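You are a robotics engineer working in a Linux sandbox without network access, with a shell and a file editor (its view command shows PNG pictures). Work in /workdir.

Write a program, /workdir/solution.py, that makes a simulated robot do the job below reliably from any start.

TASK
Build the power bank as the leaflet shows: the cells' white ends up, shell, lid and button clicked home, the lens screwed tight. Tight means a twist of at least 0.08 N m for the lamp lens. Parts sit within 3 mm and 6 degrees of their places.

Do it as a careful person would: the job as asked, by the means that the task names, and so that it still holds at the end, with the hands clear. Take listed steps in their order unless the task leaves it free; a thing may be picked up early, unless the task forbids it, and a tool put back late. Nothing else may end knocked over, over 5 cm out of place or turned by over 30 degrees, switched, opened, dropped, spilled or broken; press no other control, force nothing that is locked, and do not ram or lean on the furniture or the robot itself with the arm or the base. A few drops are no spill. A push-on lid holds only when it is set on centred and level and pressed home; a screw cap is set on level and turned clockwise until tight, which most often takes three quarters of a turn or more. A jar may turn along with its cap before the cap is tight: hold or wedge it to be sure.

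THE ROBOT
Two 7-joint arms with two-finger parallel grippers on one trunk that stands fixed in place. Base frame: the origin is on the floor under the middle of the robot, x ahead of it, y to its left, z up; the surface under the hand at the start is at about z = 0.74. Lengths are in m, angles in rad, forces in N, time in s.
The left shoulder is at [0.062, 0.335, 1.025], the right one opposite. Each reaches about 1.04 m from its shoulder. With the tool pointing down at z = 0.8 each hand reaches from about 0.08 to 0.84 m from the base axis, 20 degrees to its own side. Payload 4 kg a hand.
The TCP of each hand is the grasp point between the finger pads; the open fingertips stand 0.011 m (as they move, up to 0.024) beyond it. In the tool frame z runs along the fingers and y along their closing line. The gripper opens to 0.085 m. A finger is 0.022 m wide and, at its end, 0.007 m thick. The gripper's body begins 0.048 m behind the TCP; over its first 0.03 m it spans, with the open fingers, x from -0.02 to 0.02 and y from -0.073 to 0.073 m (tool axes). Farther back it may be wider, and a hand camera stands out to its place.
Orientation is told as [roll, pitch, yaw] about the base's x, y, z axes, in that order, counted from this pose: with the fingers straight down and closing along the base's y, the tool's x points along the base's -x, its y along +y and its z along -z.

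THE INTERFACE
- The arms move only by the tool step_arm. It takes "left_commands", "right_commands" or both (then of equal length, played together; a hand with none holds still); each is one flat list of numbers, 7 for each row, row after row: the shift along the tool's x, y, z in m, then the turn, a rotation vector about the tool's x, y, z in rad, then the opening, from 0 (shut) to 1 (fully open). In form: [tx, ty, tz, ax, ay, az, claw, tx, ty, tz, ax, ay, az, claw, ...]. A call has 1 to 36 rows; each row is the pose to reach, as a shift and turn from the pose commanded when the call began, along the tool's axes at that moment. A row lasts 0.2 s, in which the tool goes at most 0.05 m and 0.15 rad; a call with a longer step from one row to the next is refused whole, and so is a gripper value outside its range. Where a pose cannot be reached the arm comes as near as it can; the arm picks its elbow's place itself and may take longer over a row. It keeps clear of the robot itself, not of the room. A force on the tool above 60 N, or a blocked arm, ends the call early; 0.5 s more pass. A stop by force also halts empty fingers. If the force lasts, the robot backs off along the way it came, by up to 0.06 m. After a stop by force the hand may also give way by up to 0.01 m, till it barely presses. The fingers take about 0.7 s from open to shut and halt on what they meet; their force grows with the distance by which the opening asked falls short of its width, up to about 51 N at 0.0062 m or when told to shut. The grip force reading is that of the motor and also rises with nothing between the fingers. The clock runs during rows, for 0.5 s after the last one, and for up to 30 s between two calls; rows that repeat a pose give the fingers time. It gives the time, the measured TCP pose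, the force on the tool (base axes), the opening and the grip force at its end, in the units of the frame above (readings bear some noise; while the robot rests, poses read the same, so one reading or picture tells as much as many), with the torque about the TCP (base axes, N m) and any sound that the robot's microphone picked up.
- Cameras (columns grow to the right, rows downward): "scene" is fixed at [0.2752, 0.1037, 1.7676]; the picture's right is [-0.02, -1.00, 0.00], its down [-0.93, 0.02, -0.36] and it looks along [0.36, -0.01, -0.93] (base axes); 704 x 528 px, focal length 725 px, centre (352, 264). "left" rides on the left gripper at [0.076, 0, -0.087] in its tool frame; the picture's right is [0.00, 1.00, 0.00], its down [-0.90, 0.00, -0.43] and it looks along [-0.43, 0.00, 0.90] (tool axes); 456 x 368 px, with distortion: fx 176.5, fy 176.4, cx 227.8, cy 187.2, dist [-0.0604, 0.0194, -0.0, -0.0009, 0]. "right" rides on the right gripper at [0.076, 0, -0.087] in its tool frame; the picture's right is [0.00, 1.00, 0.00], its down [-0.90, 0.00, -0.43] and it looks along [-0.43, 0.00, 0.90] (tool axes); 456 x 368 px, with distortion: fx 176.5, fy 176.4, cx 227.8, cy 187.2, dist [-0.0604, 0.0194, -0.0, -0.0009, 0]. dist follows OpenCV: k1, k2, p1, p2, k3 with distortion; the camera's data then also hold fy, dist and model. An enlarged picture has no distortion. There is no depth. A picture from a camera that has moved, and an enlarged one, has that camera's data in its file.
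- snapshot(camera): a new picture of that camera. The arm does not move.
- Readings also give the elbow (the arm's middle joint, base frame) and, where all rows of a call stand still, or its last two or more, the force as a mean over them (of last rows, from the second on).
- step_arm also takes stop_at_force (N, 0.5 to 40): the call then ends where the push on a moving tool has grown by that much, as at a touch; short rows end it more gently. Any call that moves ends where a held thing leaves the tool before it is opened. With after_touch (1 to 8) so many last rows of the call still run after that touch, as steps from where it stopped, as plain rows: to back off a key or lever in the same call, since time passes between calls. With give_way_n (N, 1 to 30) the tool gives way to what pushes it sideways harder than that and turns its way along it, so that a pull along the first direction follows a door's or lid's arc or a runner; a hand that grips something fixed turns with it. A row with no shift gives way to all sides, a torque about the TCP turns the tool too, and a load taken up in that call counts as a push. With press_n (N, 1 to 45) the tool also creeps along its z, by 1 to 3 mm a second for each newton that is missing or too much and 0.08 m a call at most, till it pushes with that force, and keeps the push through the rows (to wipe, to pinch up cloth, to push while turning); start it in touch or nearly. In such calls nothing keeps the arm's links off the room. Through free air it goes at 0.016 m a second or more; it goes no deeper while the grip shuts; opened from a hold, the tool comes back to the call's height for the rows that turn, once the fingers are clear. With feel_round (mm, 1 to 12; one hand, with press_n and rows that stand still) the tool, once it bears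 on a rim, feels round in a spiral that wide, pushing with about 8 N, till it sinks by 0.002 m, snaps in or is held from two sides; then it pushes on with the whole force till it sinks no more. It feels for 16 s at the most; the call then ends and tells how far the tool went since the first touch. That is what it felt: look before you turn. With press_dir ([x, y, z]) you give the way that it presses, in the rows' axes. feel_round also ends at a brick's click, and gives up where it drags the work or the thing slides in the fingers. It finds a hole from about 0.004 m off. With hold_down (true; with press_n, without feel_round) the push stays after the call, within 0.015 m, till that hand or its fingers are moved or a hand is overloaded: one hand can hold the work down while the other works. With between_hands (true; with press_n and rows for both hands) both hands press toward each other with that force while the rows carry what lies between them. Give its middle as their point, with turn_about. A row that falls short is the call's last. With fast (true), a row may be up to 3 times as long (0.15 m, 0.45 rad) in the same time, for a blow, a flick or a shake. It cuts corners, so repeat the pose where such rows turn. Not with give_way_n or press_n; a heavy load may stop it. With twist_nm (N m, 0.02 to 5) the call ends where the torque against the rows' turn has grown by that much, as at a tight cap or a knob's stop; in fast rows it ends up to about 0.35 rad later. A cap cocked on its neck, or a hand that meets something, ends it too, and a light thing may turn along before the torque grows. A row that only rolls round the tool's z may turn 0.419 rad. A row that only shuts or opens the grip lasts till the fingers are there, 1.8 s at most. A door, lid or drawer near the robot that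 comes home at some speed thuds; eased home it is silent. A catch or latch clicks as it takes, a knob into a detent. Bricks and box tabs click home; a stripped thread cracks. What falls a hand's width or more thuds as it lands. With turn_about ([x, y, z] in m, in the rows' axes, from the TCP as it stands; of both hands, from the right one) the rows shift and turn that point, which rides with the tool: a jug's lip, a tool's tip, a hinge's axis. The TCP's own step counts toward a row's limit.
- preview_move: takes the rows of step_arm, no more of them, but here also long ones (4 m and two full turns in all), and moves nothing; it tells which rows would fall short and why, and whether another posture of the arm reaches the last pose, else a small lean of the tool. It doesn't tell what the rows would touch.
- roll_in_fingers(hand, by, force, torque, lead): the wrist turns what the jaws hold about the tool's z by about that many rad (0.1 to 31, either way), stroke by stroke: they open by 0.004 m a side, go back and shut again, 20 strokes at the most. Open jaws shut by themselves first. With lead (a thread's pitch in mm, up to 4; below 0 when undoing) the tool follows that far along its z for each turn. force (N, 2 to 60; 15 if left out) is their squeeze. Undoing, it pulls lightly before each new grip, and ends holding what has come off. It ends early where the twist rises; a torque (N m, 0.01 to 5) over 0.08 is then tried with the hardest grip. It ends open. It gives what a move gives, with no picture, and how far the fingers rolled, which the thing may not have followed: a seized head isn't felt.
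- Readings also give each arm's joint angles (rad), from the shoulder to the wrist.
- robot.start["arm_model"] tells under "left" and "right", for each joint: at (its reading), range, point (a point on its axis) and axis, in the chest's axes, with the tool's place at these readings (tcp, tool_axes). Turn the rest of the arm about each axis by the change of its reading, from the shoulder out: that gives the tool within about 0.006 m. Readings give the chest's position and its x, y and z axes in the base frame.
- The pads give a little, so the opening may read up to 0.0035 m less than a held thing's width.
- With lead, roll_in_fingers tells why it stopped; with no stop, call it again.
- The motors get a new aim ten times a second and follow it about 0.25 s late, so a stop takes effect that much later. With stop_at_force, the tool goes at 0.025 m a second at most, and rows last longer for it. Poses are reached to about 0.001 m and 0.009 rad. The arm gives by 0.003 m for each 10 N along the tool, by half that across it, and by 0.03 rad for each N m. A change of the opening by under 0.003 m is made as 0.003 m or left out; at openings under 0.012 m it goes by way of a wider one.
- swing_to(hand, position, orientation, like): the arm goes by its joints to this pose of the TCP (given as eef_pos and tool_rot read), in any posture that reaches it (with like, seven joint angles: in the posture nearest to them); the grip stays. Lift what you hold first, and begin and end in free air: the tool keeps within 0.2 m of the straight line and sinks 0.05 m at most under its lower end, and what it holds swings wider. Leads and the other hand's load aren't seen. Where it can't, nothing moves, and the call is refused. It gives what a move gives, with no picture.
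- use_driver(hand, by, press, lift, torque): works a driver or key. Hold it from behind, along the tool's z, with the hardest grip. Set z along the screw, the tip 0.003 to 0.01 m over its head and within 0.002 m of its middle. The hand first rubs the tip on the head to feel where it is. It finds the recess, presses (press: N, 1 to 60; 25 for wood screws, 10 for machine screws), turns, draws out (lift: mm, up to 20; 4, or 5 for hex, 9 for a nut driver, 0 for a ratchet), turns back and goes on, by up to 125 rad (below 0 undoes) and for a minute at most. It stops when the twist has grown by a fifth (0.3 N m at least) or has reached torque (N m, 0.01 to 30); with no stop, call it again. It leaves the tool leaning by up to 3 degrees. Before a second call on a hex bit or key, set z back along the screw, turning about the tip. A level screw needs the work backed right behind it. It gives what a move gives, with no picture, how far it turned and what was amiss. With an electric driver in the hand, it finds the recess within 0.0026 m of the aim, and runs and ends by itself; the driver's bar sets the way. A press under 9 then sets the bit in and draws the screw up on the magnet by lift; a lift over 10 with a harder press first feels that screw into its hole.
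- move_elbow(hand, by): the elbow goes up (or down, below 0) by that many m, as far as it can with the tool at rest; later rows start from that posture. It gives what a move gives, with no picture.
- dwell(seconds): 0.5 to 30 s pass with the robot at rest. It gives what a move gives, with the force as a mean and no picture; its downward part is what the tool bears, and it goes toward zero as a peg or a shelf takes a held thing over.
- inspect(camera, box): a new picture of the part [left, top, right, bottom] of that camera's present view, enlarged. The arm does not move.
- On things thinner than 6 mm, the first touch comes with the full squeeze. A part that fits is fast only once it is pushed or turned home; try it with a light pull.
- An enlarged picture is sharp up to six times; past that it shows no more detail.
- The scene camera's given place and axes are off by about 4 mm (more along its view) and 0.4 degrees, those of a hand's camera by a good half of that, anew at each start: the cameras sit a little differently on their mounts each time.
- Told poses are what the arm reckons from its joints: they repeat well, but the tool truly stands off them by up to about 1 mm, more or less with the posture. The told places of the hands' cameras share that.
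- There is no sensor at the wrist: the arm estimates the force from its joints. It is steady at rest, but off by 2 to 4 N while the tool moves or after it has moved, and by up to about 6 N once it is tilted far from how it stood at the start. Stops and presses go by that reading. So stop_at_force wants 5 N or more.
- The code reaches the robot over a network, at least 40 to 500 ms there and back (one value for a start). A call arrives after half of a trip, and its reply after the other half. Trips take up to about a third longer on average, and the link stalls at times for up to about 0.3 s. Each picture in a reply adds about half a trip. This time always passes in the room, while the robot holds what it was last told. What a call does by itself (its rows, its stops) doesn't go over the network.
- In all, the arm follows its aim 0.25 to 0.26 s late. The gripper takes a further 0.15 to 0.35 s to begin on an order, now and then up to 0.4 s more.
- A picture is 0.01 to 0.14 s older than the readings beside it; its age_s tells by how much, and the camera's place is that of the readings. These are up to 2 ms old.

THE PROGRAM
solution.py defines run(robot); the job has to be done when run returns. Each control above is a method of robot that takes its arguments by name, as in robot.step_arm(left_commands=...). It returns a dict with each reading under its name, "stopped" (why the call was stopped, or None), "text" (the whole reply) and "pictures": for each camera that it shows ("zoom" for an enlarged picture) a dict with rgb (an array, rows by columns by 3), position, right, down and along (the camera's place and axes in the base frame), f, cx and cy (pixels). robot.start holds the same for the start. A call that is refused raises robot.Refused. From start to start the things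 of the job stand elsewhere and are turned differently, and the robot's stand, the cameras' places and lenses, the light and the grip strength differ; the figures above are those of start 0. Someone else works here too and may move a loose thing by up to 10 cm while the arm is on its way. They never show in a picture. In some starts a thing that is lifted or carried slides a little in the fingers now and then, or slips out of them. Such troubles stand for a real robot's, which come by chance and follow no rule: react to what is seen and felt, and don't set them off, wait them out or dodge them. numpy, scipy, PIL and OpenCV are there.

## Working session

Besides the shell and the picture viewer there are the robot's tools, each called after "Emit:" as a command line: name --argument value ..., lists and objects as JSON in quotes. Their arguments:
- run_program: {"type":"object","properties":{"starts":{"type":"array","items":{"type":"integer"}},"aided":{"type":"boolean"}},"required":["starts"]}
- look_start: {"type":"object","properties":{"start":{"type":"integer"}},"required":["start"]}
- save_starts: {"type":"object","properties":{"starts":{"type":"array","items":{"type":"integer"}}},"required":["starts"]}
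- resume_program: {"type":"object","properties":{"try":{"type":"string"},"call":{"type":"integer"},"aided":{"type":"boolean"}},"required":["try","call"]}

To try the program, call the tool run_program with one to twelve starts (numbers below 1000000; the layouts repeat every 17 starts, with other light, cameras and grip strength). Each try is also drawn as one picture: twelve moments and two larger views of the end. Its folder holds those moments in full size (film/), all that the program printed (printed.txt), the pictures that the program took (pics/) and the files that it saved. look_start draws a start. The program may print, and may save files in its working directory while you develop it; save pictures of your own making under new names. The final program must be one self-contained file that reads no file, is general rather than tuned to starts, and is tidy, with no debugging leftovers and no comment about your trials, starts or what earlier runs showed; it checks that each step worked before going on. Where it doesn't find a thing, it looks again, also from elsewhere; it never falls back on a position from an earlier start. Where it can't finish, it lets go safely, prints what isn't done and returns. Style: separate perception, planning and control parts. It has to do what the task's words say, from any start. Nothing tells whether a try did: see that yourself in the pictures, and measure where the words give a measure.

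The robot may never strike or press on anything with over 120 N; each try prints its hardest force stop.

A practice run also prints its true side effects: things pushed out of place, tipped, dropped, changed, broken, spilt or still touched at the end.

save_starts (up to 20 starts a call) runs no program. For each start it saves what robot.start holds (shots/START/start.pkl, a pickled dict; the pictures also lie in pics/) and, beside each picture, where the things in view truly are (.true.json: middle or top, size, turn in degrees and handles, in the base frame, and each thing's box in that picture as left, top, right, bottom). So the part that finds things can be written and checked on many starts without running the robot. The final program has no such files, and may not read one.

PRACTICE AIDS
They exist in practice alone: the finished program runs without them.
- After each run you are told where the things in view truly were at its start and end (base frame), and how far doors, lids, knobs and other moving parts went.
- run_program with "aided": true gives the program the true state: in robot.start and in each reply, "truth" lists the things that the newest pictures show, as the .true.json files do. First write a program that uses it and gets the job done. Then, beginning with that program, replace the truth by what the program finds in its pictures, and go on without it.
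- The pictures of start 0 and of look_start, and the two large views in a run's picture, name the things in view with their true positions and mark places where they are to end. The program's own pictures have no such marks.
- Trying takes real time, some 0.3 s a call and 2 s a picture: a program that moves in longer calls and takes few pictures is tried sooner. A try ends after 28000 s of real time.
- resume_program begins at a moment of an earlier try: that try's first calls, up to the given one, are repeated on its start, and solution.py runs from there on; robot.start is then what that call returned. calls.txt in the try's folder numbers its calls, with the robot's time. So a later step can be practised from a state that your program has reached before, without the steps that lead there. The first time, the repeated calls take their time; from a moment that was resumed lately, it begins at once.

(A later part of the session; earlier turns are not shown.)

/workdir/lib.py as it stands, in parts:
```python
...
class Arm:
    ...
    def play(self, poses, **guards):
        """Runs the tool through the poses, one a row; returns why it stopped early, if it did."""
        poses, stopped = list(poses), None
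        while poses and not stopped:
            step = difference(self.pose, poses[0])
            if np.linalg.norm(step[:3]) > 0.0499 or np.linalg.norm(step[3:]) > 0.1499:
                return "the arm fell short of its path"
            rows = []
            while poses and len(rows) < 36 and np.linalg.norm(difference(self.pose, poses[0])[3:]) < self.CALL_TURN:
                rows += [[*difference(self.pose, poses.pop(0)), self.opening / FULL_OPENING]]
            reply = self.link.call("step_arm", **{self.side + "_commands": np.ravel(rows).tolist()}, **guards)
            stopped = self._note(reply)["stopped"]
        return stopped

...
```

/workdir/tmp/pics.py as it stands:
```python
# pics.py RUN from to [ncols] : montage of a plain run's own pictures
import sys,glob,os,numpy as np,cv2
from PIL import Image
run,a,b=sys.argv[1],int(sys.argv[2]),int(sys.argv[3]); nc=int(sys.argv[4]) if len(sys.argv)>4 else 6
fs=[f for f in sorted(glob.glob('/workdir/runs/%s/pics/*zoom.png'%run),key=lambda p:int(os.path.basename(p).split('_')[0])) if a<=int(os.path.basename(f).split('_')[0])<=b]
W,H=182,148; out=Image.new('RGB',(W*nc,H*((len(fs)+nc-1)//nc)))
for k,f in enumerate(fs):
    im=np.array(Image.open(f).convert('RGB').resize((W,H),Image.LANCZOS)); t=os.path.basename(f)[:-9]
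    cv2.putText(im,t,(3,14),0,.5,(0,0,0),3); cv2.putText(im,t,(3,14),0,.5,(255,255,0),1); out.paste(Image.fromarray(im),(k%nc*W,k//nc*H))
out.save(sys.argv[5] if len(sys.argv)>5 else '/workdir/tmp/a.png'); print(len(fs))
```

```bash
cd /workdir && cat src/b_models.py
```

```text
# ======================================================================================== shapes of things
# Sizes are given in mm. A part's own frame has its origin at the middle of its foot, and x along its length.

def weighted(*weights):
    return lambda rgb: rgb @ np.float32(weights)


# Colour channels in which a surface stands out from what is round it. "any" takes every change of colour for an edge.
CHANNELS = {
    "bright": weighted(0.3, 0.4, 0.3), "dark": weighted(-0.3, -0.4, -0.3), "purple": weighted(0.3, -1.0, 0.7),
    "warm": weighted(0.7, -0.5, -0.2), "blue": weighted(-0.4, -0.3, 0.7), "yellow": weighted(0.35, 0.35, -0.7),
    "green": lambda rgb: 80 * np.log((rgb[..., 1] + 4) / (rgb[..., 0] + 4)).clip(0.42, 0.9), "any": lambda rgb: rgb,
}


@dataclass
class Patch:
    """A convex shape whose outline shows as an edge while the cosine between normal and line of sight is in range.

    One that stands out only by being lit has to face up. One that is not exact only serves to find the part.
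    """
    points: np.ndarray
    channel: str
    normal: np.ndarray = None
    facing: tuple = (0.25, 1.0)
    exact: bool = True
    by_light: bool = False


@dataclass
class Mark:
    """Print that tells a part's look-alike ends apart: points on it, points off it, and the surface's normals."""
    on: np.ndarray
    off: np.ndarray
    normals: np.ndarray
    channel: str
    contrast: float


@dataclass(eq=False)
class Kind:
    """How a kind of part looks, the room it takes, and which of its sides may be on top.

    A flat one cannot be turned over in one carry; let go at a tilt of less than tips_back, it falls upright.
    """
    name: str
    boxes: np.ndarray
    patches: list = ()
    hues: tuple = ("plain",)
    symmetry: int = 2
    tops: tuple = (Z,)
    twins: tuple = ()
    mark: Mark = None
    grain: float = 1.5 * MM
    stand: float = 0.0
    flat: bool = False
    tips_back: float = 90 * DEG

    def __post_init__(self):
        self.low, self.high = self.boxes[:, 0].min(0), self.boxes[:, 1].max(0)
        self.middle = (self.low + self.high) / 2
        self.radius = np.linalg.norm(self.high - self.middle)
        self.grain = min(self.grain, self.radius / 22)
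        self.round = self.symmetry > 4
        self.spins = np.array([self.turned(2 * np.pi * k / self.symmetry * Z) for k in range(self.symmetry)])
        self.skin = np.concatenate([surface_points(low, high, self.round) for low, high in self.boxes])

    def turned(self, vector):
        """The part's pose after a turn about its middle, in its own frame."""
        return make_pose(self.middle - turn(vector) @ self.middle, turn(vector))

    def resting(self, top, yaw, floor_point):
        """The pose with that side on top and its middle above a point on the floor."""
        rotation = turn(yaw * Z) @ turn_onto(top, Z)
        height = ((self.middle - self.skin) @ top).max()
        return make_pose(floor_point + height * Z - rotation @ self.middle, rotation)


@dataclass(eq=False)
class Part:
    """A part is doubtful while it fits the pictures poorly and has not been studied from several sides."""
    kind: Kind
    pose: np.ndarray
    told_apart: bool = False
    doubtful: bool = False
    studied: bool = False

    @property
    def middle(self):
        return apply(self.pose, self.kind.middle)

    @property
    def skin(self):
        return apply(self.pose, self.kind.skin)

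    @property
    def body(self):
        return self.pose, self.kind.boxes

    @property
    def upside_down(self):
        return self.kind.flat and self.pose[2, 2] < 0


def rectangle(length, width, z, x=0.0, y=0.0):
    return np.array([[x + i * length / 2, y + j * width / 2, z] for i in (-1, 1) for j in (-1, 1)]) * MM


def circle(diameter, z, x=0.0, y=0.0, count=36):
    angles = np.linspace(0, 2 * np.pi, count, endpoint=False)
    return np.c_[x + diameter / 2 * np.cos(angles), y + diameter / 2 * np.sin(angles), np.full(count, z)] * MM


def block(length, width, bottom, top):
    return np.r_[rectangle(length, width, bottom), rectangle(length, width, top)]


def cylinder(diameter, bottom, top):
    return np.r_[circle(diameter, bottom), circle(diameter, top)]


def dome(diameter, bottom, top):
    angles = np.arange(0, 90, 10) * DEG
    return np.concatenate([circle(diameter * np.cos(a), bottom + (top - bottom) * np.sin(a)) for a in angles])


def box(length, width, bottom, top, x=0.0, y=0.0):
    return np.array([[[x - length / 2, y - width / 2, bottom], [x + length / 2, y + width / 2, top]]]) * MM


def grid(*axes):
    return np.array(list(itertools.product(*axes)), float)


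def side_faces(length, width, bottom, top):
    """The four sides of a block, which only count when they are seen nearly square on."""
    corners = block(length, width, bottom, top)
    return [Patch(corners[corners @ normal > 0], "any", normal, (0.8, 1)) for normal in (X, -X, Y, -Y)]


def surface_points(low, high, is_round=False, spacing=5 * MM):
    axes = [np.linspace(a, b, int((b - a) / spacing) + 2) for a, b in zip(low, high)]
    if is_round:
        return np.concatenate([circle((high - low)[0] / MM, z / MM, count=24) for z in axes[2]] + [[high * Z]])
    points = grid(*axes)
    return points[(np.isclose(points, low) | np.isclose(points, high)).any(1)]


POCKETS = [(0, 11.5), (0, -11.5), (24, 11.5), (-24, 11.5), (24, -11.5), (-24, -11.5)]
LETTERING = grid(np.linspace(-24, 24, 97), (-28, 28), np.linspace(42, 47, 8)) * MM

MAT = Kind("mat", box(658, 298, -6, 0))
FINISHED = Kind("room for the power bank", box(94, 66, 0, 102))
STAND = Kind("board's stand", np.r_[box(10, 32, -8, 0, -17), box(10, 32, -8, 0, 17)])
HOLDER = Kind(
    "holder", np.concatenate([box(84, 56, 0, 12), box(78, 50, 12, 20),
                              *(box(24, 24, 0, 12, *bracket) for bracket in grid((-38, 38), (-24, 24)))]),
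    [Patch(block(84, 56, 6, 12), "dark", exact=False), Patch(rectangle(75.8, 47.8, 20), "bright", Z),
     *(Patch(circle(21.66, 20, *pocket), "dark", Z) for pocket in POCKETS),
     *(Patch(circle(10.1, 5, *pocket), "bright", Z, (0.92, 1)) for pocket in POCKETS)])
CELL = Kind(
    "cell", box(18.4, 18.4, 0, 65),
    [Patch(cylinder(18.3, 1.0, 63.9), "purple"), Patch(circle(14.9, 64.8), "bright", Z, (0.4, 1)),
     Patch(circle(14.9, 0.2), "any", -Z, (0.25, 1))],
    hues=("purple", "plain"), symmetry=24, tops=(Z, X), twins=(np.pi * X,),
    mark=Mark(circle(18.4, 58), circle(18.4, 45), circle(2 / MM, 0), "bright", 0.3))
COVER = Kind(
    "cover", np.r_[box(77, 49, 0, 11), box(4, 4, 11, 18, -29), box(4, 4, 11, 18, 29)],
    [Patch(block(77, 49, 0, 10.9), "bright"), Patch(rectangle(77, 49, 10.9), "bright", Z),
     *(Patch(rectangle(64, 8, 11, 0, y), "any", Z) for y in (-11.5, 11.5)), *side_faces(77, 49, 0, 10.9),
     Patch(rectangle(77, 49, 0), "any", -Z), *(Patch(circle(20.5, 0, *pocket), "dark", -Z) for pocket in POCKETS)],
    tops=(Z, -Z), flat=True)
BOARD = Kind(
    "board", np.r_[box(70, 42, 0, 1.6), box(16, 16, 1.6, 10.6)],
    [Patch(rectangle(70, 41.4, 1.6), "any", Z), Patch(rectangle(16, 16, 10.6), "bright", Z),
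     Patch(rectangle(13, 6, 10.9), "dark", Z), *(Patch(circle(5.2, 1.6, x), "any", Z) for x in (-29, 29)),
     *[Patch(block(70, 42, 0, 1.6), "green", exact=False)] * 2,
     Patch(rectangle(70, 41.4, 0), "any", -Z), *(Patch(circle(5.2, 0, x), "any", -Z) for x in (-29, 29))],
    hues=("green",), symmetry=1, tops=(Z, -Z), twins=(np.pi * Z,), stand=8 * MM, flat=True,
    mark=Mark(rectangle(6, 0.4, 10.6, 0, 1.2), rectangle(6, 0.4, 10.6, 0, -1.4), Z, "blue", 0.2))
SHELL = Kind(
    "shell", np.r_[box(84, 2.5, 0, 74, 0, -26.75), box(84, 2.5, 0, 74, 0, 26.75),
                   box(2.5, 56, 0, 74, -40.75), box(2.5, 56, 0, 74, 40.75)],
    [Patch(block(84, 56, 0, 74), "warm"),
     *(Patch(rectangle(84, 56, 37 + 37 * end), "bright", end * Z, (0.6, 1), by_light=True) for end in (-1, 1)),
     *(Patch(rectangle(79, 51, 37 + 36 * end), "dark", end * Z, (0.6, 1), by_light=True) for end in (-1, 1)),
     *(Patch(grid((-42, 42), [28 * side], (0, 74)) * MM, "warm", side * Y, (0.6, 1)) for side in (-1, 1))],
    hues=("warm",), tops=(Z, Y, X), twins=(np.pi * Y,),
    mark=Mark(LETTERING, LETTERING * [1, 1, -1] + 74 * MM * Z, np.sign(LETTERING * Y), "dark", 0.04))
LID = Kind(
    "lid", np.r_[box(78, 50, 0, 4.5), box(84, 56, 4.5, 14.7), box(18, 18, 14.7, 20.8, -23)],
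    [Patch(block(84, 56, 4.3, 14.7), "dark"), Patch(rectangle(84, 56, 14.7), "any", Z),
     Patch(circle(16, 20.8, -23), "bright", Z), Patch(circle(7.9, 20.8, -23), "yellow", Z),
     Patch(rectangle(15.1, 8.2, 14.7, 3), "bright", Z), Patch(rectangle(11, 2.2, 14.7, 3, 0.9), "blue", Z),
     Patch(rectangle(17, 17, 14.7, 27), "dark", Z), *side_faces(84, 56, 4.3, 14.7),
     *(Patch(rectangle(*size), "any", -Z, (0.5, 1)) for size in ((84, 56, 4.3), (78.6, 50.6, 0.5), (75, 47, 0.5)))],
    symmetry=1, tops=(Z, -Z), flat=True)
LENS = Kind(
    "lens", np.r_[box(27.6, 27.6, 0, 14.3), box(16, 16, 14.3, 19)],
    [Patch(circle(26.9, 14), "any", Z), Patch(dome(22.8, 13.75, 19), "any", Z, (0, 1)),
     Patch(cylinder(27.6, 0, 13.9), "any", Z, (-0.5, 0.5)),
     Patch(circle(28, 0), "any", -Z), Patch(circle(18, 0), "any", -Z, (0.1, 1))],
    symmetry=24, tops=(Z, -Z, X), grain=0.5 * MM, flat=True, tips_back=40 * DEG)
BUTTON = Kind(
    "button", box(14, 14, 0, 15),
    [Patch(np.r_[block(14, 14, 1, 14), block(12, 12, 0, 15)], "warm"),
     Patch(circle(6.1, 15), "bright", Z, (0.5, 1)), Patch(circle(3.9, 15), "dark", Z, (0.5, 1))],
    hues=("warm",), symmetry=4, tops=(Z, X, -Z),
    twins=(np.pi * X, *(side * np.pi / 2 * axis for axis in (X, Y) for side in (-1, 1))),
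    mark=Mark(circle(5, 15), circle(9, 15), Z, "bright", 0.3))

KINDS_BY_COLOUR = {"purple": [CELL], "warm": [SHELL, BUTTON], "green": [BOARD], "dark": [HOLDER, LID, LENS],
                   "pale": [COVER, LENS, BOARD, CELL], "black": [BOARD]}

# The bench, in the mat's frame: x along the mat to the right, y away from the robot.
WORK_AREA = np.array([[-545, -440], [585, 340]]) * MM
SIDE_WALL = 610 * MM
LEAFLET_FOOT, LEAFLET_LEAN, LEAFLET = 168 * MM, 30 * DEG, box(600, 200, -10, 305, 0, 100)
TABLE = 0.74
MAT_TOP = TABLE + 6 * MM
MAT_COLOUR = np.array([84.0, 116.5, 99.5])

FULL_OPENING = 0.085
CAMERA_MOUNT = make_pose([0.076, 0, -0.087], turn(-25.5 * DEG * Y) @ turn(90 * DEG * Z))


def fingertip(opening):
    """How far the fingertips stand beyond the TCP: they swing forward as the gripper shuts."""
    return np.sqrt(0.0571 ** 2 - (opening / 2 - 0.005) ** 2) - 0.032


def finger_boxes(opening):
    """Pads, their backings and their links, in the tool's frame."""
    gap, tip = opening / 2 / MM, fingertip(opening) / MM
    shapes = [(16, 6.8, tip - 3, tip), (22, 6.8, tip - 38, tip - 2.6),
              (15, 13.5, tip - 38, tip - 6), (36, 31, -60, tip - 37)]
    return np.concatenate([box(width, thickness, back, front, 0, side * (gap + thickness / 2))
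                           for width, thickness, back, front in shapes for side in (-1, 1)])


PALM_BOXES = np.r_[box(40, 146, -105, -46), box(76, 76, -150, -76), box(26, 32, -126, -87, -42),
                   box(34, 32, -121, -87, 77), box(122, 102, -168, -143, 15), box(96, 96, -300, -168)]


def pad_faces(opening):
    """The pads' grey side faces, which the hand's own camera sees."""
    gap, tip = opening / 2 / MM, fingertip(opening) / MM
    face = grid([11], (gap + 1.64, gap + 6.73), (tip - 37.4, tip - 3.4)) * MM
    return [Patch(face * [1, side, 1], "bright", X) for side in (-1, 1)]


# ======================================================================================== the job

@dataclass
class Grip:
    """The tool's pose in a part's frame. A part is only built in with a final grip."""
    tool: np.ndarray
    width: float
    final: bool
    cost: float

    @property
    def opening(self):
        return min(self.width + 12 * MM, FULL_OPENING)


def grips(width, stances, finals=0, across=Y, top=Z, origin=(0, 0, 0), cost=0.0):
    """Grips across a width. A stance is the tool's lean from the top in degrees, and the tips' place aside and up."""
    found = []
    for index, (lean, aside, up) in enumerate(stances):
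        for side in np.cross(across, top) * np.array([[1], [-1]])[:2 if lean % 180 or aside else 1]:
            along = -np.cos(lean * DEG) * top - np.sin(lean * DEG) * side
            tcp = (origin + aside * side + up * top) * MM - fingertip(width * MM) * along
            for closing in (across, -across):
                tool = make_pose(tcp, np.c_[np.cross(closing, along), closing, along])
                found.append(Grip(tool, width * MM, index < finals, cost))
    return found


GRIPS = {
    CELL: grips(18.3, [(0, 0, 53), (0, 6.5, 53), (15, 0, 51), (30, 0, 49), (37, 0, 46), (45, -1, 45), (53, -1, 44),
                       (70, -4, 38), (90, -6, 33), (135, -1, 20)], finals=2),
    COVER: grips(49, [(0, 0, 2), (15, -4, 4), (30, -6, 6)], finals=1) + grips(49, [(0, 0, 7.5)], cost=1.0)
    + grips(77, [(0, 0, 2), (15, -4, 4), (30, -6, 6)], across=X, cost=0.8),
    BOARD: grips(16, [(0, 0, 3.2), (15, -3, 5.2), (30, -5, 7)], finals=1)
    + grips(16, [(0, 0, 3.2), (15, -3, 5.2), (30, -5, 7)], across=X, cost=0.2),
    SHELL: grips(56, [(0, 0, 49), (15, 0, 51), (30, 4, 54), (45, 24, 56), (90, 17, 37), (135, 24, 18),
                      (180, 0, 25)], finals=1)
    + grips(74, [(0, 0, 8), (15, 0, 10), (30, 4, 12)], across=Z, top=Y, origin=(0, 0, 37), cost=0.2)
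    + grips(2.5, [(45, -13, 64), (135, -13, 10)], across=X, origin=(40.75, 0, 0)),
    LID: grips(56, [(0, 0, 6.5), (15, -2, 6.5), (30, -5, 7)], finals=1)
    + grips(56, [(0, 0, 10), (0, 20, 7), (15, 20, 7)], cost=0.6),
    LENS: grips(27.6, [(0, 0, 3.5), (15, -2, 5), (30, -4, 7), (45, 0, 8)], finals=1)
    + grips(27.6, [(0, 0, 8)], cost=0.4),
    BUTTON: grips(14, [(0, 0, 9), (0, 0, 3), (20, -2, 5.5), (45, 0.7, 8.2), (90, -4, 7.5), (90, 2, 7.5),
                       (135, 0.7, 6.8), (180, 0, 12)], finals=1),
}

# Where else a part can be held if need be: boxes within it, and the axes that the fingers may close along.
HANDLES = {
    CELL: [(box(4, 18.3, 1, 64), [Y]), (box(12, 12, 0, 65), [Z])],
    COVER: [(COVER.boxes[:1], [X, Y, Z])],
    BOARD: [(BOARD.boxes[:1], [X, Y, Z]), (BOARD.boxes[1:], [X, Y])],
    SHELL: [(box(84, 56, 0, 74), [Y]), (SHELL.boxes[:1], [Y, Z]), (SHELL.boxes[2:3], [X, Z])],
    LID: [(LID.boxes[1:2], [Y]), (box(84, 56, 0, 14.7), [Z])],
    LENS: [(box(4, 27.6, 1, 13), [Y])],
    BUTTON: [(box(12, 14, 1, 14), [Y]), (box(12, 12, 0, 15), [Z])],
}


def grips_round(low, high, across):
    """Grips from every side on a box, at several places along it and biting more or less deep."""
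    points, width = surface_points(low, high, spacing=2 * MM), (high - low) @ across
    for lean in np.arange(0, 360, 15) * DEG:
        top = turn(lean * across) @ np.roll(across, 1)
        side = np.cross(across, top)
        asides = points @ side
        for aside in np.linspace(asides.min(), asides.max(), 2 * int(np.ptp(asides) / (40 * MM)) + 3)[1:-1]:
            edge = (points @ top)[np.abs(asides - aside) < 6 * MM].max()
            origin = (aside * side + edge * top + (low + high) / 2 * across) / MM
            for bite, cost in ((4, 1.0), (8, 0.3), (16, 0.0)):
                yield from grips(width / MM, [(0, 0, -bite)], 0, across, top, origin, cost + (width < 3 * MM))


@functools.lru_cache(None)
def odd_grips(kind):
    """All grips on a kind's handles in which the hand is clear of the rest of the part."""
    return [grip for (handle,), axes in HANDLES[kind] for across in axes for grip in grips_round(*handle, across)
            for hand in [np.r_[finger_boxes(grip.opening), finger_boxes(grip.width + MM), PALM_BOXES]]
            if not inside((grip.tool, hand), kind.skin[::2]).any()]


@dataclass(eq=False)
class Seat:
    """A part's place on another, and how it gets there.

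    The part comes to rest that far above its place until it is fastened: by a "push" while it is still held,
    by a "press" of the fingertips, press_gap apart, or by a "screw" thread.
    Between cells the fingers close across a given direction, and stand aside to clear the neighbours.
    """
    kind: Kind
    base: Kind
    place: tuple
    rest: float = 0.0
    fastening: str = None
    press_gap: float = 0.0
    across: np.ndarray = None
    aside: tuple = (0, 0)

    def on(self, base_pose):
        return base_pose @ make_pose(np.array(self.place) * MM)


STEPS = [
    Seat(CELL, HOLDER, (0, 11.5, 5)),
    Seat(CELL, HOLDER, (0, -11.5, 5), across=X),
    Seat(CELL, HOLDER, (24, 11.5, 5), across=Y),
    Seat(CELL, HOLDER, (-24, 11.5, 5), across=Y),
    Seat(CELL, HOLDER, (24, -11.5, 5), across=unit(X + Y), aside=(4.6, -4.6)),
    Seat(CELL, HOLDER, (-24, -11.5, 5), across=unit(X - Y), aside=(-4.6, -4.6)),
    Seat(COVER, HOLDER, (0, 0, 63)),
    Seat(BOARD, COVER, (0, 0, 11)),
    Seat(SHELL, COVER, (0, 0, -51), rest=1 * MM, fastening="push"),
    Seat(LID, SHELL, (0, 0, 69.2), rest=1 * MM, fastening="press", press_gap=28 * MM),
    Seat(LENS, LID, (-23, 0, 14.8), rest=2 * MM, fastening="screw"),
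    Seat(BUTTON, LID, (27, 0, 8.8), rest=1 * MM, fastening="press"),
]
```

```bash
cd /workdir && python3 tmp/inside.py '036_*'; cp tmp/a.png tmp/b.png; cat src/c_vision.py
```

```text
# ======================================================================================== perception: fitting shapes

class View:
    """An enlarged (so undistorted) picture, the poses of its camera and tool, and the parts that may be in the way."""

    def __init__(self, picture, camera, tool, opening, gains):
        self.rgb = np.minimum(np.float32(picture["rgb"]) * np.float32(gains), 255)
        self.focal = picture["f"]
        self.centre = np.array([picture["cx"], picture["cy"]]) - 0.5
        self.size = np.array(self.rgb.shape[1::-1])
        self.camera, self.tool, self.eye = camera, tool, camera[:3, 3]
        self.fingers = tool, np.r_[finger_boxes(opening), PALM_BOXES[:1]] + np.array([[-MM], [MM]])
        self.parts, self._channels = [], {}

    def without(self, part):
        """The same view, in which a known part is not taken to hide anything."""
        view = copy.copy(self)
        view.parts = [other for other in self.parts if other is not part]
        return view

    def project(self, points):
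        local = (points - self.eye) @ self.camera[:3, :3]
        return self.focal * local[..., :2] / np.maximum(local[..., 2:], 1e-3) + self.centre

    def rays(self, pixels):
        """Directions through pixels, of unit length along the camera's axis."""
        flat = (np.asarray(pixels, float) - self.centre) / self.focal
        return np.concatenate([flat, np.ones_like(flat[..., :1])], -1) @ self.camera[:3, :3].T

    def on_plane(self, pixels, height):
        rays = self.rays(pixels)
        return self.eye + rays * (height - self.eye[2]) / np.minimum(rays[..., 2:], -1e-3)

    def scale(self, point):
        """Pixels per metre at a point."""
        return self.focal / max((point - self.eye) @ self.camera[:3, 2], 1e-3)

    def shows(self, points, more_parts=()):
        """Which points are in the picture, and behind neither the fingers nor a part."""
        pixels = self.project(points)
        shown = ((pixels >= 3) & (pixels <= self.size - 4)).all(-1)
        for pose, boxes in (self.fingers, *(part.body for part in (*self.parts, *more_parts))):
            eye, rays = (self.eye - pose[:3, 3]) @ pose[:3, :3], (points - self.eye) @ pose[:3, :3] + 1e-12
            crossings = (boxes[:, :, None] - eye) / rays
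            enter, leave = crossings.min(1).max(-1), crossings.max(1).min(-1)
            shown &= ~((enter < leave) & (enter < 0.995) & (leave > 0)).any(0)
        return shown

    def silhouette(self, bodies, margin=0.0):
        mask = np.zeros(self.size[::-1], np.uint8)
        for pose, boxes in bodies:
            for low, high in boxes:
                corners = apply(pose, box_corners(low - margin, high + margin))
                if ((corners - self.eye) @ self.camera[:3, 2]).max() > 0:
                    cv2.fillConvexPoly(mask, cv2.convexHull(np.int32(self.project(corners).clip(-9000, 9000))), 1)
        return mask > 0

    def channel(self, name):
        if name not in self._channels:
            self._channels[name] = cv2.GaussianBlur(CHANNELS[name](self.rgb), (0, 0), 0.9)
        return self._channels[name]

    def sample(self, name, pixels):
        where = np.float32(pixels).reshape(len(pixels), -1, 2)
        values = cv2.remap(self.channel(name), where, None, cv2.INTER_LINEAR, borderMode=cv2.BORDER_REPLICATE)
        return values.reshape(*pixels.shape[:-1], -1)


@dataclass
class Outline:
    """Points on the outlines of some patches, with their outward directions and the lengths they stand for."""
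    patches: list
    patch: np.ndarray
    points: np.ndarray
    outward: np.ndarray
    length: np.ndarray

    def only(self, mask):
        return Outline(self.patches, self.patch[mask], self.points[mask], self.outward[mask], self.length[mask])

    def by_channel(self):
        names = np.array([patch.channel for patch in self.patches])[self.patch]
        return [(name, names == name) for name in np.unique(names)]

    def weights(self):
        """Each point's share of a score, in which small patches count for more than their length."""
        totals = np.bincount(self.patch, self.length)
        return self.length / np.sqrt(np.maximum(totals, 30))[self.patch]


def outline(view, patches, pose, spacing=5.0):
    pieces = [(np.zeros(0, int), np.zeros((0, 3)), np.zeros((0, 2)), np.zeros(0))]
    for index, patch in enumerate(patches):
        corners = apply(pose, patch.points)
        if patch.normal is not None:
            normal = pose[:3, :3] @ patch.normal
            facing = normal @ unit(view.eye - corners.mean(0))
            if not patch.facing[0] <= facing <= patch.facing[1] or patch.by_light and normal[2] < 0.7:
                continue
        pixels = view.project(corners)
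        first = cv2.convexHull(np.float32(pixels), returnPoints=False).ravel()
        second = np.r_[first[1:], first[:1]]
        along = pixels[second] - pixels[first]
        lengths = np.maximum(np.linalg.norm(along, axis=1), 1e-9)
        counts = np.clip((lengths / spacing).astype(int), 1, 100)
        side = np.repeat(np.arange(len(first)), counts)
        share = ((np.arange(len(side)) - (np.cumsum(counts) - counts)[side] + 0.5) / counts[side])[:, None]
        pieces.append((np.full(len(side), index), corners[first[side]] * (1 - share) + corners[second[side]] * share,
                       (along[:, ::-1] * [1, -1] / lengths[:, None])[side], (lengths / counts)[side]))
    return Outline(patches, *(np.concatenate(column) for column in zip(*pieces)))


def visible_outline(view, group):
    """The outlines of a group of parts, less what is hidden of them."""
    patches, pieces = [], []
    for part in group:
        piece = outline(view, part.kind.patches, part.pose)
        piece = piece.only(view.shows(piece.points, [other for other in group if other is not part]))
        pieces.append((piece.patch + len(patches), piece.points, piece.outward, piece.length))
        patches += part.kind.patches
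    return Outline(patches, *(np.concatenate(column) for column in zip(*pieces)))


def find_edges(view, model, reach):
    """Searches across an outline for the step down of each patch's channel: its distance outward, and its steepness."""
    steps = np.arange(-reach - 2, reach + 3)
    across, along = model.outward[:, None, None], model.outward[:, None, None, ::-1] * [1, -1]
    asides = np.array([[-2.0], [0], [2]])
    where = view.project(model.points)[:, None, None] + steps[:, None, None] * across + asides * along
    slope = np.zeros((len(where), len(steps) - 2))
    for name, mask in model.by_channel():
        profile = view.sample(name, where[mask]).mean(2)
        drop = (profile[:, :-2] - profile[:, 2:]) / 2
        slope[mask] = np.sqrt((drop ** 2).mean(-1)) if name == "any" else drop[..., 0]
    inner = slope[:, 1:-1]
    peaks = np.where((inner >= slope[:, :-2]) & (inner >= slope[:, 2:]), np.maximum(inner, 0), 0)
    best = np.argmax(np.sqrt(peaks) * np.exp(-0.5 * (steps[2:-2] / reach) ** 2), axis=1)
    rows = np.arange(len(where))
    before, peak, after = slope[rows, best], slope[rows, best + 1], slope[rows, best + 2]
    fraction = np.clip(0.5 * (after - before) / np.maximum(2 * peak - before - after, 1e-6), -0.5, 0.5)
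    return steps[2:-2][best] + fraction, np.clip((peaks[rows, best] - 0.6) / 1.5, 0, 1)


@dataclass
class Fit:
    """Parts moved to suit a picture, the share of their outline that lies on edges, and how much outline was judged."""
    parts: list
    support: float = 0.0
    extent: float = 0.0

    @property
    def pose(self):
        return self.parts[0].pose

    @property
    def evidence(self):
        return (self.support - 0.4) * self.extent


def slack(shift, angle):
    """Expected errors along three axes and about them, from mm and degrees."""
    return np.r_[np.broadcast_to(shift, 3) * MM, np.broadcast_to(angle, 3) * DEG]


def compare(view, group, reach, exact):
    """For points on a group's outline: how far off the picture's edge is, its strength, the point's length and weight,
    and how fast the point moves outward as the group shifts and as it turns about the middle of its first part."""
    model = visible_outline(view, group)
    model = model.only(np.array([patch.exact or not exact for patch in model.patches])[model.patch])
    local = (model.points - view.eye) @ view.camera[:3, :3]
    slopes = np.c_[model.outward, -(model.outward * local[:, :2]).sum(1) / local[:, 2]] * view.focal / local[:, 2:]
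    by_shift = slopes @ view.camera[:3, :3].T
    by_turn = np.cross(model.points - group[0].middle, by_shift)
    return *find_edges(view, model, reach), model.length, model.weights(), by_shift, by_turn


def refine(views, group, spread, axes=np.eye(3), reaches=(9, 7, 5, 4, 3, 3)):
    """Moves a rigid group of parts onto the pictures' edges. The spread is the slack along the axes."""
    moved = np.zeros(6)
    for count, reach in enumerate((*reaches, 3)):
        columns = zip(*(compare(view, group, reach, exact=count >= len(reaches) - 3) for view in views))
        offsets, strength, length, shares, by_shift, by_turn = map(np.concatenate, columns)
        if length.sum() < 40:
            return Fit(group)
        if count == len(reaches):
            return Fit(group, shares @ (strength * np.exp(-(offsets / 1.6) ** 4)) / shares.sum(), shares.sum())
        jacobian, step = np.c_[by_shift @ axes, by_turn @ axes] * spread, np.zeros(6)
        for width in (reach / 2, reach / 4, reach / 6):
            weights = strength * length / 5 / (1 + ((offsets - jacobian @ step) / width) ** 2) ** 2
            step = np.linalg.solve(jacobian.T * weights @ jacobian + np.eye(6), jacobian.T * weights @ offsets - moved)
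        moved += step
        shift, rotation = axes @ (step * spread)[:3], turn(axes @ (step * spread)[3:])
        motion = make_pose(group[0].middle + shift - rotation @ group[0].middle, rotation)
        group = [replace(part, pose=motion @ part.pose) for part in group]


def polish(views, group, spread, axes=np.eye(3)):
    """Refines a group and, if it then fits poorly, tries again from round about: it may have caught on wrong edges."""
    fit = refine(views, group, spread, axes)
    if fit.support > 0.8:
        return fit
    asides = np.r_[circle(3, 0, count=6), circle(10, 0, count=8 * (fit.support > 0.5))] @ views[0].camera[:3, :3].T
    starts = [[replace(part, pose=shifted(part.pose, aside)) for part in fit.parts] for aside in asides]
    others = [refine(views, start, spread, axes, reaches=(3, 3, 3)) for start in starts]
    best = max(others, key=lambda other: other.support)
    return best if best.support > fit.support + 0.08 else fit


class EdgeMaps:
    """A shrunk picture's edge strength for each channel and each of 16 directions, padded for searching."""

    def __init__(self, view, point, radius, grain, blanked):
        self.view, self.shrink, self._maps = view, max(1.0, grain * view.scale(point)), {}
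        self.open = np.float32(~view.silhouette([part.body for part in blanked], -1.5 * MM))
        self.margin = int(radius * view.scale(point) / self.shrink) + 2

    def windows(self, name):
        if name not in self._maps:
            factor = 1 / self.shrink
            small = cv2.resize(self.view.channel(name), None, fx=factor, fy=factor, interpolation=cv2.INTER_AREA)
            down, right = np.gradient(cv2.GaussianBlur(small, (0, 0), 0.8).reshape(*small.shape[:2], -1), axis=(0, 1))
            angles = np.arange(16)[:, None, None, None] * np.pi / 8
            drops = -(np.cos(angles) * right + np.sin(angles) * down)
            drops = np.sqrt((drops ** 2).mean(-1)) if name == "any" else drops[..., 0]
            strength = (drops - 0.7 * np.abs(np.roll(drops, 4, 0))) / (np.hypot(drops, np.roll(drops, 4, 0)) + 3)
            strength = strength.clip(-0.3, 1) * cv2.resize(self.open, small.shape[1::-1], interpolation=cv2.INTER_AREA)
            padded = np.pad(np.float32(strength), [(0, 0), *[(2 * self.margin, 2 * self.margin)] * 2])
            self._maps[name] = np.lib.stride_tricks.sliding_window_view(padded, [2 * self.margin + 1] * 2, axis=(1, 2))
        return self._maps[name]

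    def scores(self, part, shifts):
        """How much of a part's outline lies on edges after each of the shifts, and how much outline there is."""
        model = outline(self.view, part.kind.patches, part.pose, 3 * self.shrink)
        scores, weights = np.zeros([2 * self.margin + 1] * 2), np.float32(model.weights())
        directions = np.round(np.arctan2(model.outward[:, 1], model.outward[:, 0]) * 8 / np.pi).astype(int) % 16
        pixels = (self.view.project(model.points) + 0.5) / self.shrink - 0.5
        columns, rows = np.round(pixels).astype(int).T + self.margin
        for name, mask in model.by_channel():
            windows = self.windows(name)
            mask = mask & (rows >= 0) & (columns >= 0) & (rows < windows.shape[1]) & (columns < windows.shape[2])
            scores += np.tensordot(weights[mask], windows[directions[mask], rows[mask], columns[mask]], 1)
        moves = (self.view.project(part.middle + shifts) - self.view.project(part.middle)) / self.shrink
        moves = np.round(moves).astype(int).clip(-self.margin, self.margin) + self.margin
        return scores[moves[:, 1], moves[:, 0]], weights.sum()


def search(views, guesses, radius, grain, normal=Z, depths=(0,), tries=3, blanked=()):
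    """Slides guessed parts by up to a radius in a plane, and by depths off it; returns those that then fit best."""
    steps = np.linspace(-radius, radius, 2 * int(radius / grain) + 3)
    shifts = grid(steps, steps, depths) @ turn_onto(Z, normal).T
    reach = 1.2 * radius + np.abs(depths).max() / 2
    maps = [EdgeMaps(view, guesses[0].middle, reach, grain, blanked) for view in views]
    ranked = []
    for guess in guesses:
        scores, extent = map(sum, zip(*(edges.scores(guess, shifts) for edges in maps)))
        slid = replace(guess, pose=shifted(guess.pose, shifts[scores.argmax()]))
        ranked.append((scores.max() / max(extent, 1e-6), slid))
    best = []
    for _, guess in sorted(ranked, key=lambda entry: -entry[0]):
        if len(best) < tries and not any(alike(guess, other, 4 * MM, 20 * DEG) for other in best):
            best.append(guess)
    return best


def misfit(part, pose):
    """How far a part is from a pose, in metres and radians, allowing for its symmetry."""
    relative = inverse(pose) @ part.pose
    angle = angle_between(relative[:3, 2], Z)
    if not part.kind.round:
        roll = tilt_and_roll(np.eye(4), relative)[1]
        angle = np.hypot(angle, wrap(roll * part.kind.symmetry) / part.kind.symmetry)
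    return np.linalg.norm(apply(relative, part.kind.middle) - part.kind.middle), angle


def alike(part, other, distance, angle):
    return all(np.less(misfit(part, other.pose), (distance, angle)))


def look_alikes(part):
    return [part.pose, *(part.pose @ part.kind.turned(twin) for twin in part.kind.twins)]


def aligned(part, pose):
    """Of the poses in which a part looks as it does, the one that is turned least from a given pose."""
    poses = [twin @ spin for twin in look_alikes(part) for spin in part.kind.spins]
    best = max(poses, key=lambda other: np.trace(other[:3, :3].T @ pose[:3, :3]))
    return best @ make_pose(rotation=turn(tilt_and_roll(best, pose)[1] * Z)) if part.kind.round else best


def mark_contrast(view, kind, pose):
    """How clearly a part's mark shows where this pose has it, in units of what is needed; NaN if it is out of sight."""
    mark = kind.mark
    on, off = apply(pose, mark.on), apply(pose, mark.off)
    sight = (view.eye - on) / np.linalg.norm(view.eye - on, axis=1, keepdims=True)
    seen = (((mark.normals @ pose[:3, :3].T) * sight).sum(1) > 0.22) & view.shows(on) & view.shows(off)
    if seen.mean() < 0.12:
        return np.nan
    on, off = view.project(on[seen]), view.project(off[seen])
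    step = view.sample(mark.channel, on).mean() - view.sample(mark.channel, off).mean()
    return float(step / (view.sample("bright", off).mean() + 10) / mark.contrast)


def tell_apart(views, part):
    """Turns a part to the look-alike pose in which its mark shows; failing that, to one in which the mark is hidden."""
    if part.kind.mark is None:
        part.told_apart = True
        return
    poses = look_alikes(part)
    contrasts = np.array([[mark_contrast(view, part.kind, pose) for view in views] for pose in poses])
    clearest = np.nan_to_num(contrasts).max(1)
    if clearest.max() > 1:
        part.pose, part.told_apart = poses[clearest.argmax()], True
    elif not part.told_apart:
        part.pose = poses[np.isnan(contrasts).all(1).argmax()]


def fit_held(view, guess):
    """Fits the part between the fingers, in which it may have slid or swung."""
    axes, spread = view.tool[:3, :3], slack((2, 0.7, 2), (1.5, 5, 1.5))
    fits = [refine([view], [guess], spread, axes)]
    if fits[0].support < 0.85:
        sight = unit(guess.middle - view.eye)
        pivot = view.tool @ make_pose(0.015 * Z)
        swings = [pivot @ make_pose(rotation=turn(angle * Y)) @ inverse(pivot) for angle in np.arange(-24, 25, 4) * DEG]
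        guesses = [replace(guess, pose=shifted(swing @ guess.pose, depth * sight))
                   for swing in swings for depth in np.arange(-6, 16, 3) * MM]
        starts = search([view], guesses, 10 * MM, guess.kind.grain, sight, tries=4)
        fits += [polish([view], [start], spread, axes) for start in starts]
    return max(fits, key=lambda fit: fit.support + 0.06 * (fit is fits[0]))


def calibrate(view, opening):
    """The camera's true pose on the tool, from where it sees its own fingers; None if it does not."""
    pads = Kind("pads", finger_boxes(opening)[2:4], pad_faces(opening))
    view.fingers = view.tool, PALM_BOXES[:1]
    along, fits = view.camera[:3, 2], []
    for depth in np.linspace(-12, 12, 9) * MM:
        guess = search([view], [Part(pads, shifted(view.tool, depth * along))], 8 * MM, 0.6 * MM, along)
        fits.append(refine([view], guess, slack(3, 0.5)))
    best = max(fits, key=lambda fit: fit.support)
    return inverse(best.pose) @ view.camera if best.support > 0.65 else NoneTraceback (most recent call last):
  File "/workdir/tmp/inside.py", line 34, in <module>
    k=ks[-1]
      ~~^^^^
IndexError: list index out of range
```

View /workdir/runs/036_start138/film.png

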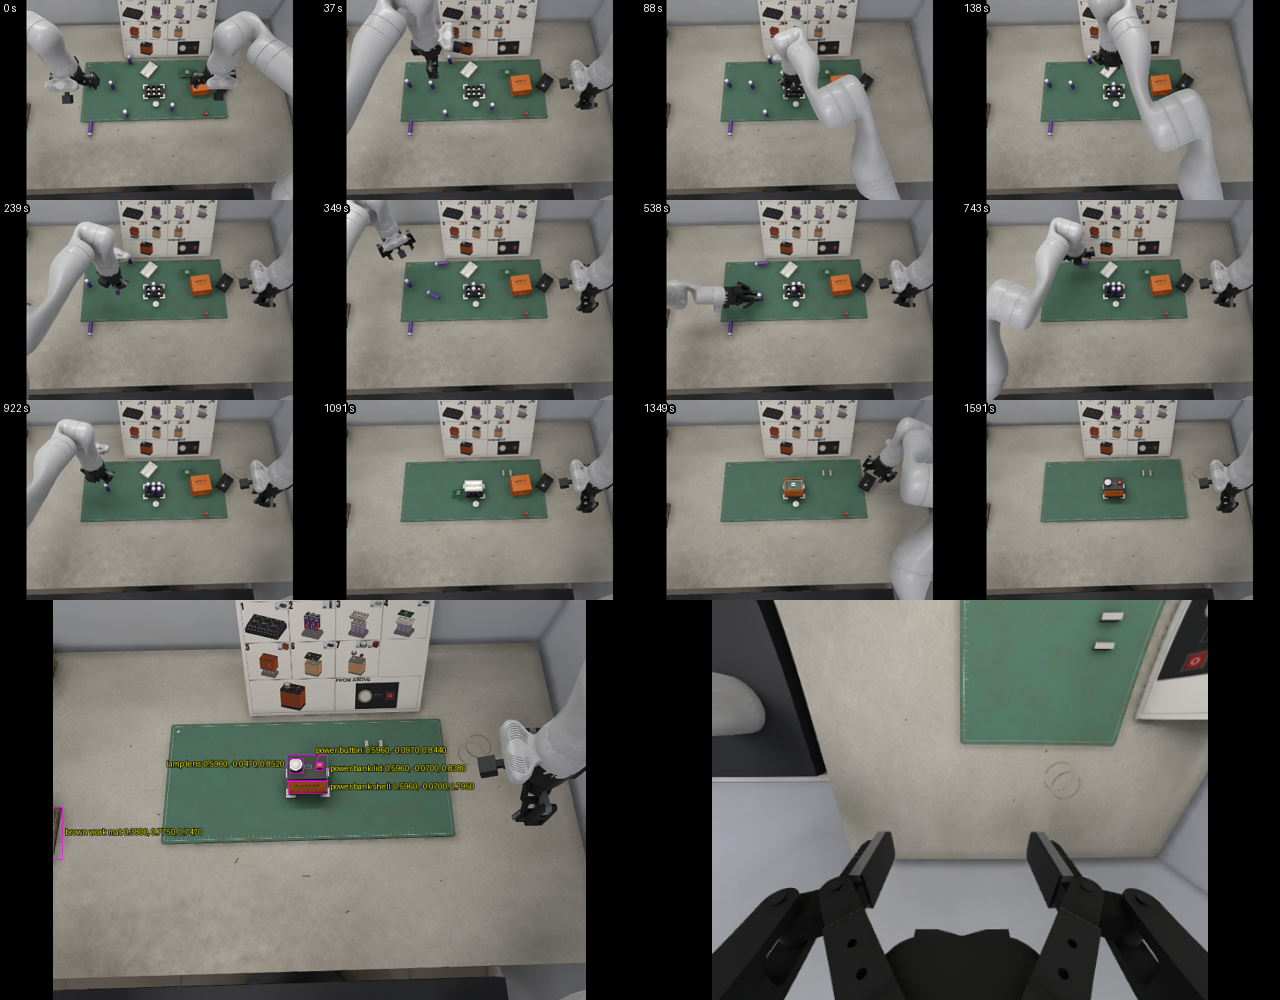

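```bash
cd /workdir && awk '$2>1030 && $2<1200' runs/036_start138/calls.txt | grep -n inspect | sed -n '1p;$p'; ls runs/036_start138/pics | grep png | awk -F_ '$1>520' | head -5; ls runs/036_start138/pics | grep png | wc -l; awk '$2>1030 && $2<1200' runs/036_start138/calls.txt | tr '\n' ';' | sed 's/ s / /g; s/step_arm/S/g; s/inspect/I/g'
```

```text
3:483 1035.5 s inspect
61:541 1187.0 s inspect
521_zoom.png
522_zoom.png
533_zoom.png
534_zoom.png
537_zoom.png
187
481 1033.9 S;482 1035.3 S;483 1035.5 I;484 1039.8 S;485 1041.2 S;486 1041.3 I;487 1046.3 S;488 1047.3 S;489 1048.7 S;490 1048.8 I;491 1080.6 S;492 1091.3 swing_to;493 1095.5 S;494 1096.9 S;495 1097.1 I;496 1097.3 I;497 1102.8 S;498 1104.6 S;499 1106.0 S;500 1106.1 I;501 1106.3 I;502 1108.0 S;503 1111.5 S;504 1113.6 S;505 1115.2 S;506 1120.3 S;507 1122.1 S;508 1123.5 S;509 1123.6 I;510 1125.5 S;511 1127.0 S;512 1127.1 I;513 1128.6 S;514 1131.6 S;515 1133.4 S;516 1135.4 S;517 1135.5 I;518 1140.1 S;519 1143.8 swing_to;520 1148.6 S;521 1150.2 S;522 1151.7 S;523 1151.8 I;524 1153.0 I;525 1154.8 S;526 1158.0 S;527 1159.6 S;528 1161.2 S;529 1165.5 S;530 1166.9 S;531 1167.0 I;532 1167.4 I;533 1169.3 S;534 1172.5 S;535 1173.9 S;536 1175.3 S;537 1177.3 S;538 1184.7 S;539 1186.3 S;540 1186.4 I;541 1187.0 I;542 1188.8 S;543 1192.0 S;544 1193.2 S;545 1194.8 S;546 1199.9 S;
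```

```bash
cd /workdir && python3 tmp/pics.py 036_start138 455 512 6; ls runs/036_start138/pics | grep png | sort -n | tr '\n' ' ' | sed 's/_zoom.png//g'
```

```text
12
000_left.png 000_right.png 000_scene.png 004 005 009 010 016 017 018 019 020 021 022 027 028 029 030 031 039 040 041 042 046 047 051 052 061 065 071 075 076 085 088 095 102 103 107 108 120 121 124 129 134 138 139 147 148 159 160 171 172 175 182 186 190 191 202 206 211 214 218 223 227 228 231 232 240 241 252 253 260 263 269 275 276 284 285 296 297 305 308 313 317 318 325 326 337 338 346 347 358 359 366 370 375 380 381 382 386 387 394 403 404 405 409 413 417 420 421 429 430 438 439 440 443 444 453 454 462 463 470 471 480 481 488 491 496 501 502 510 513 518 521 522 533 534 537 540 544 550 551 555 556 564 567 572 579 580 587 588 596 597 605 606 615 616 623 626 639 640 651 652 655 659 663 667 668 675 678 683 694 695 698 699 703 706 711 714 715 722 725 736 737 744 747 752 
```

View /workdir/tmp/a.png

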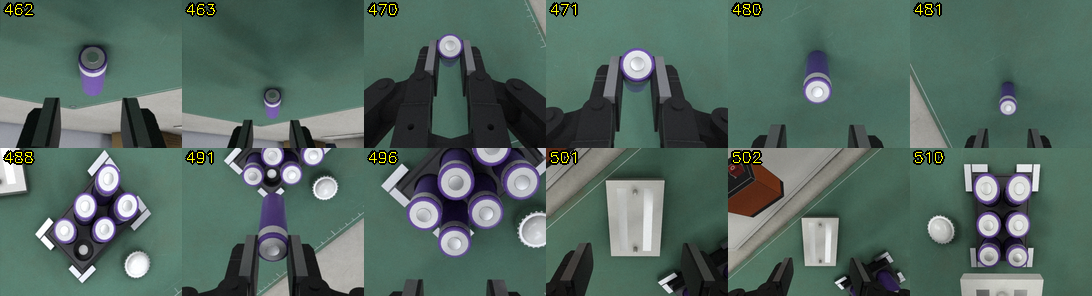

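```bash
cd /workdir && python3 tmp/pics.py 036_start138 513 600 6
```

```text
22
```

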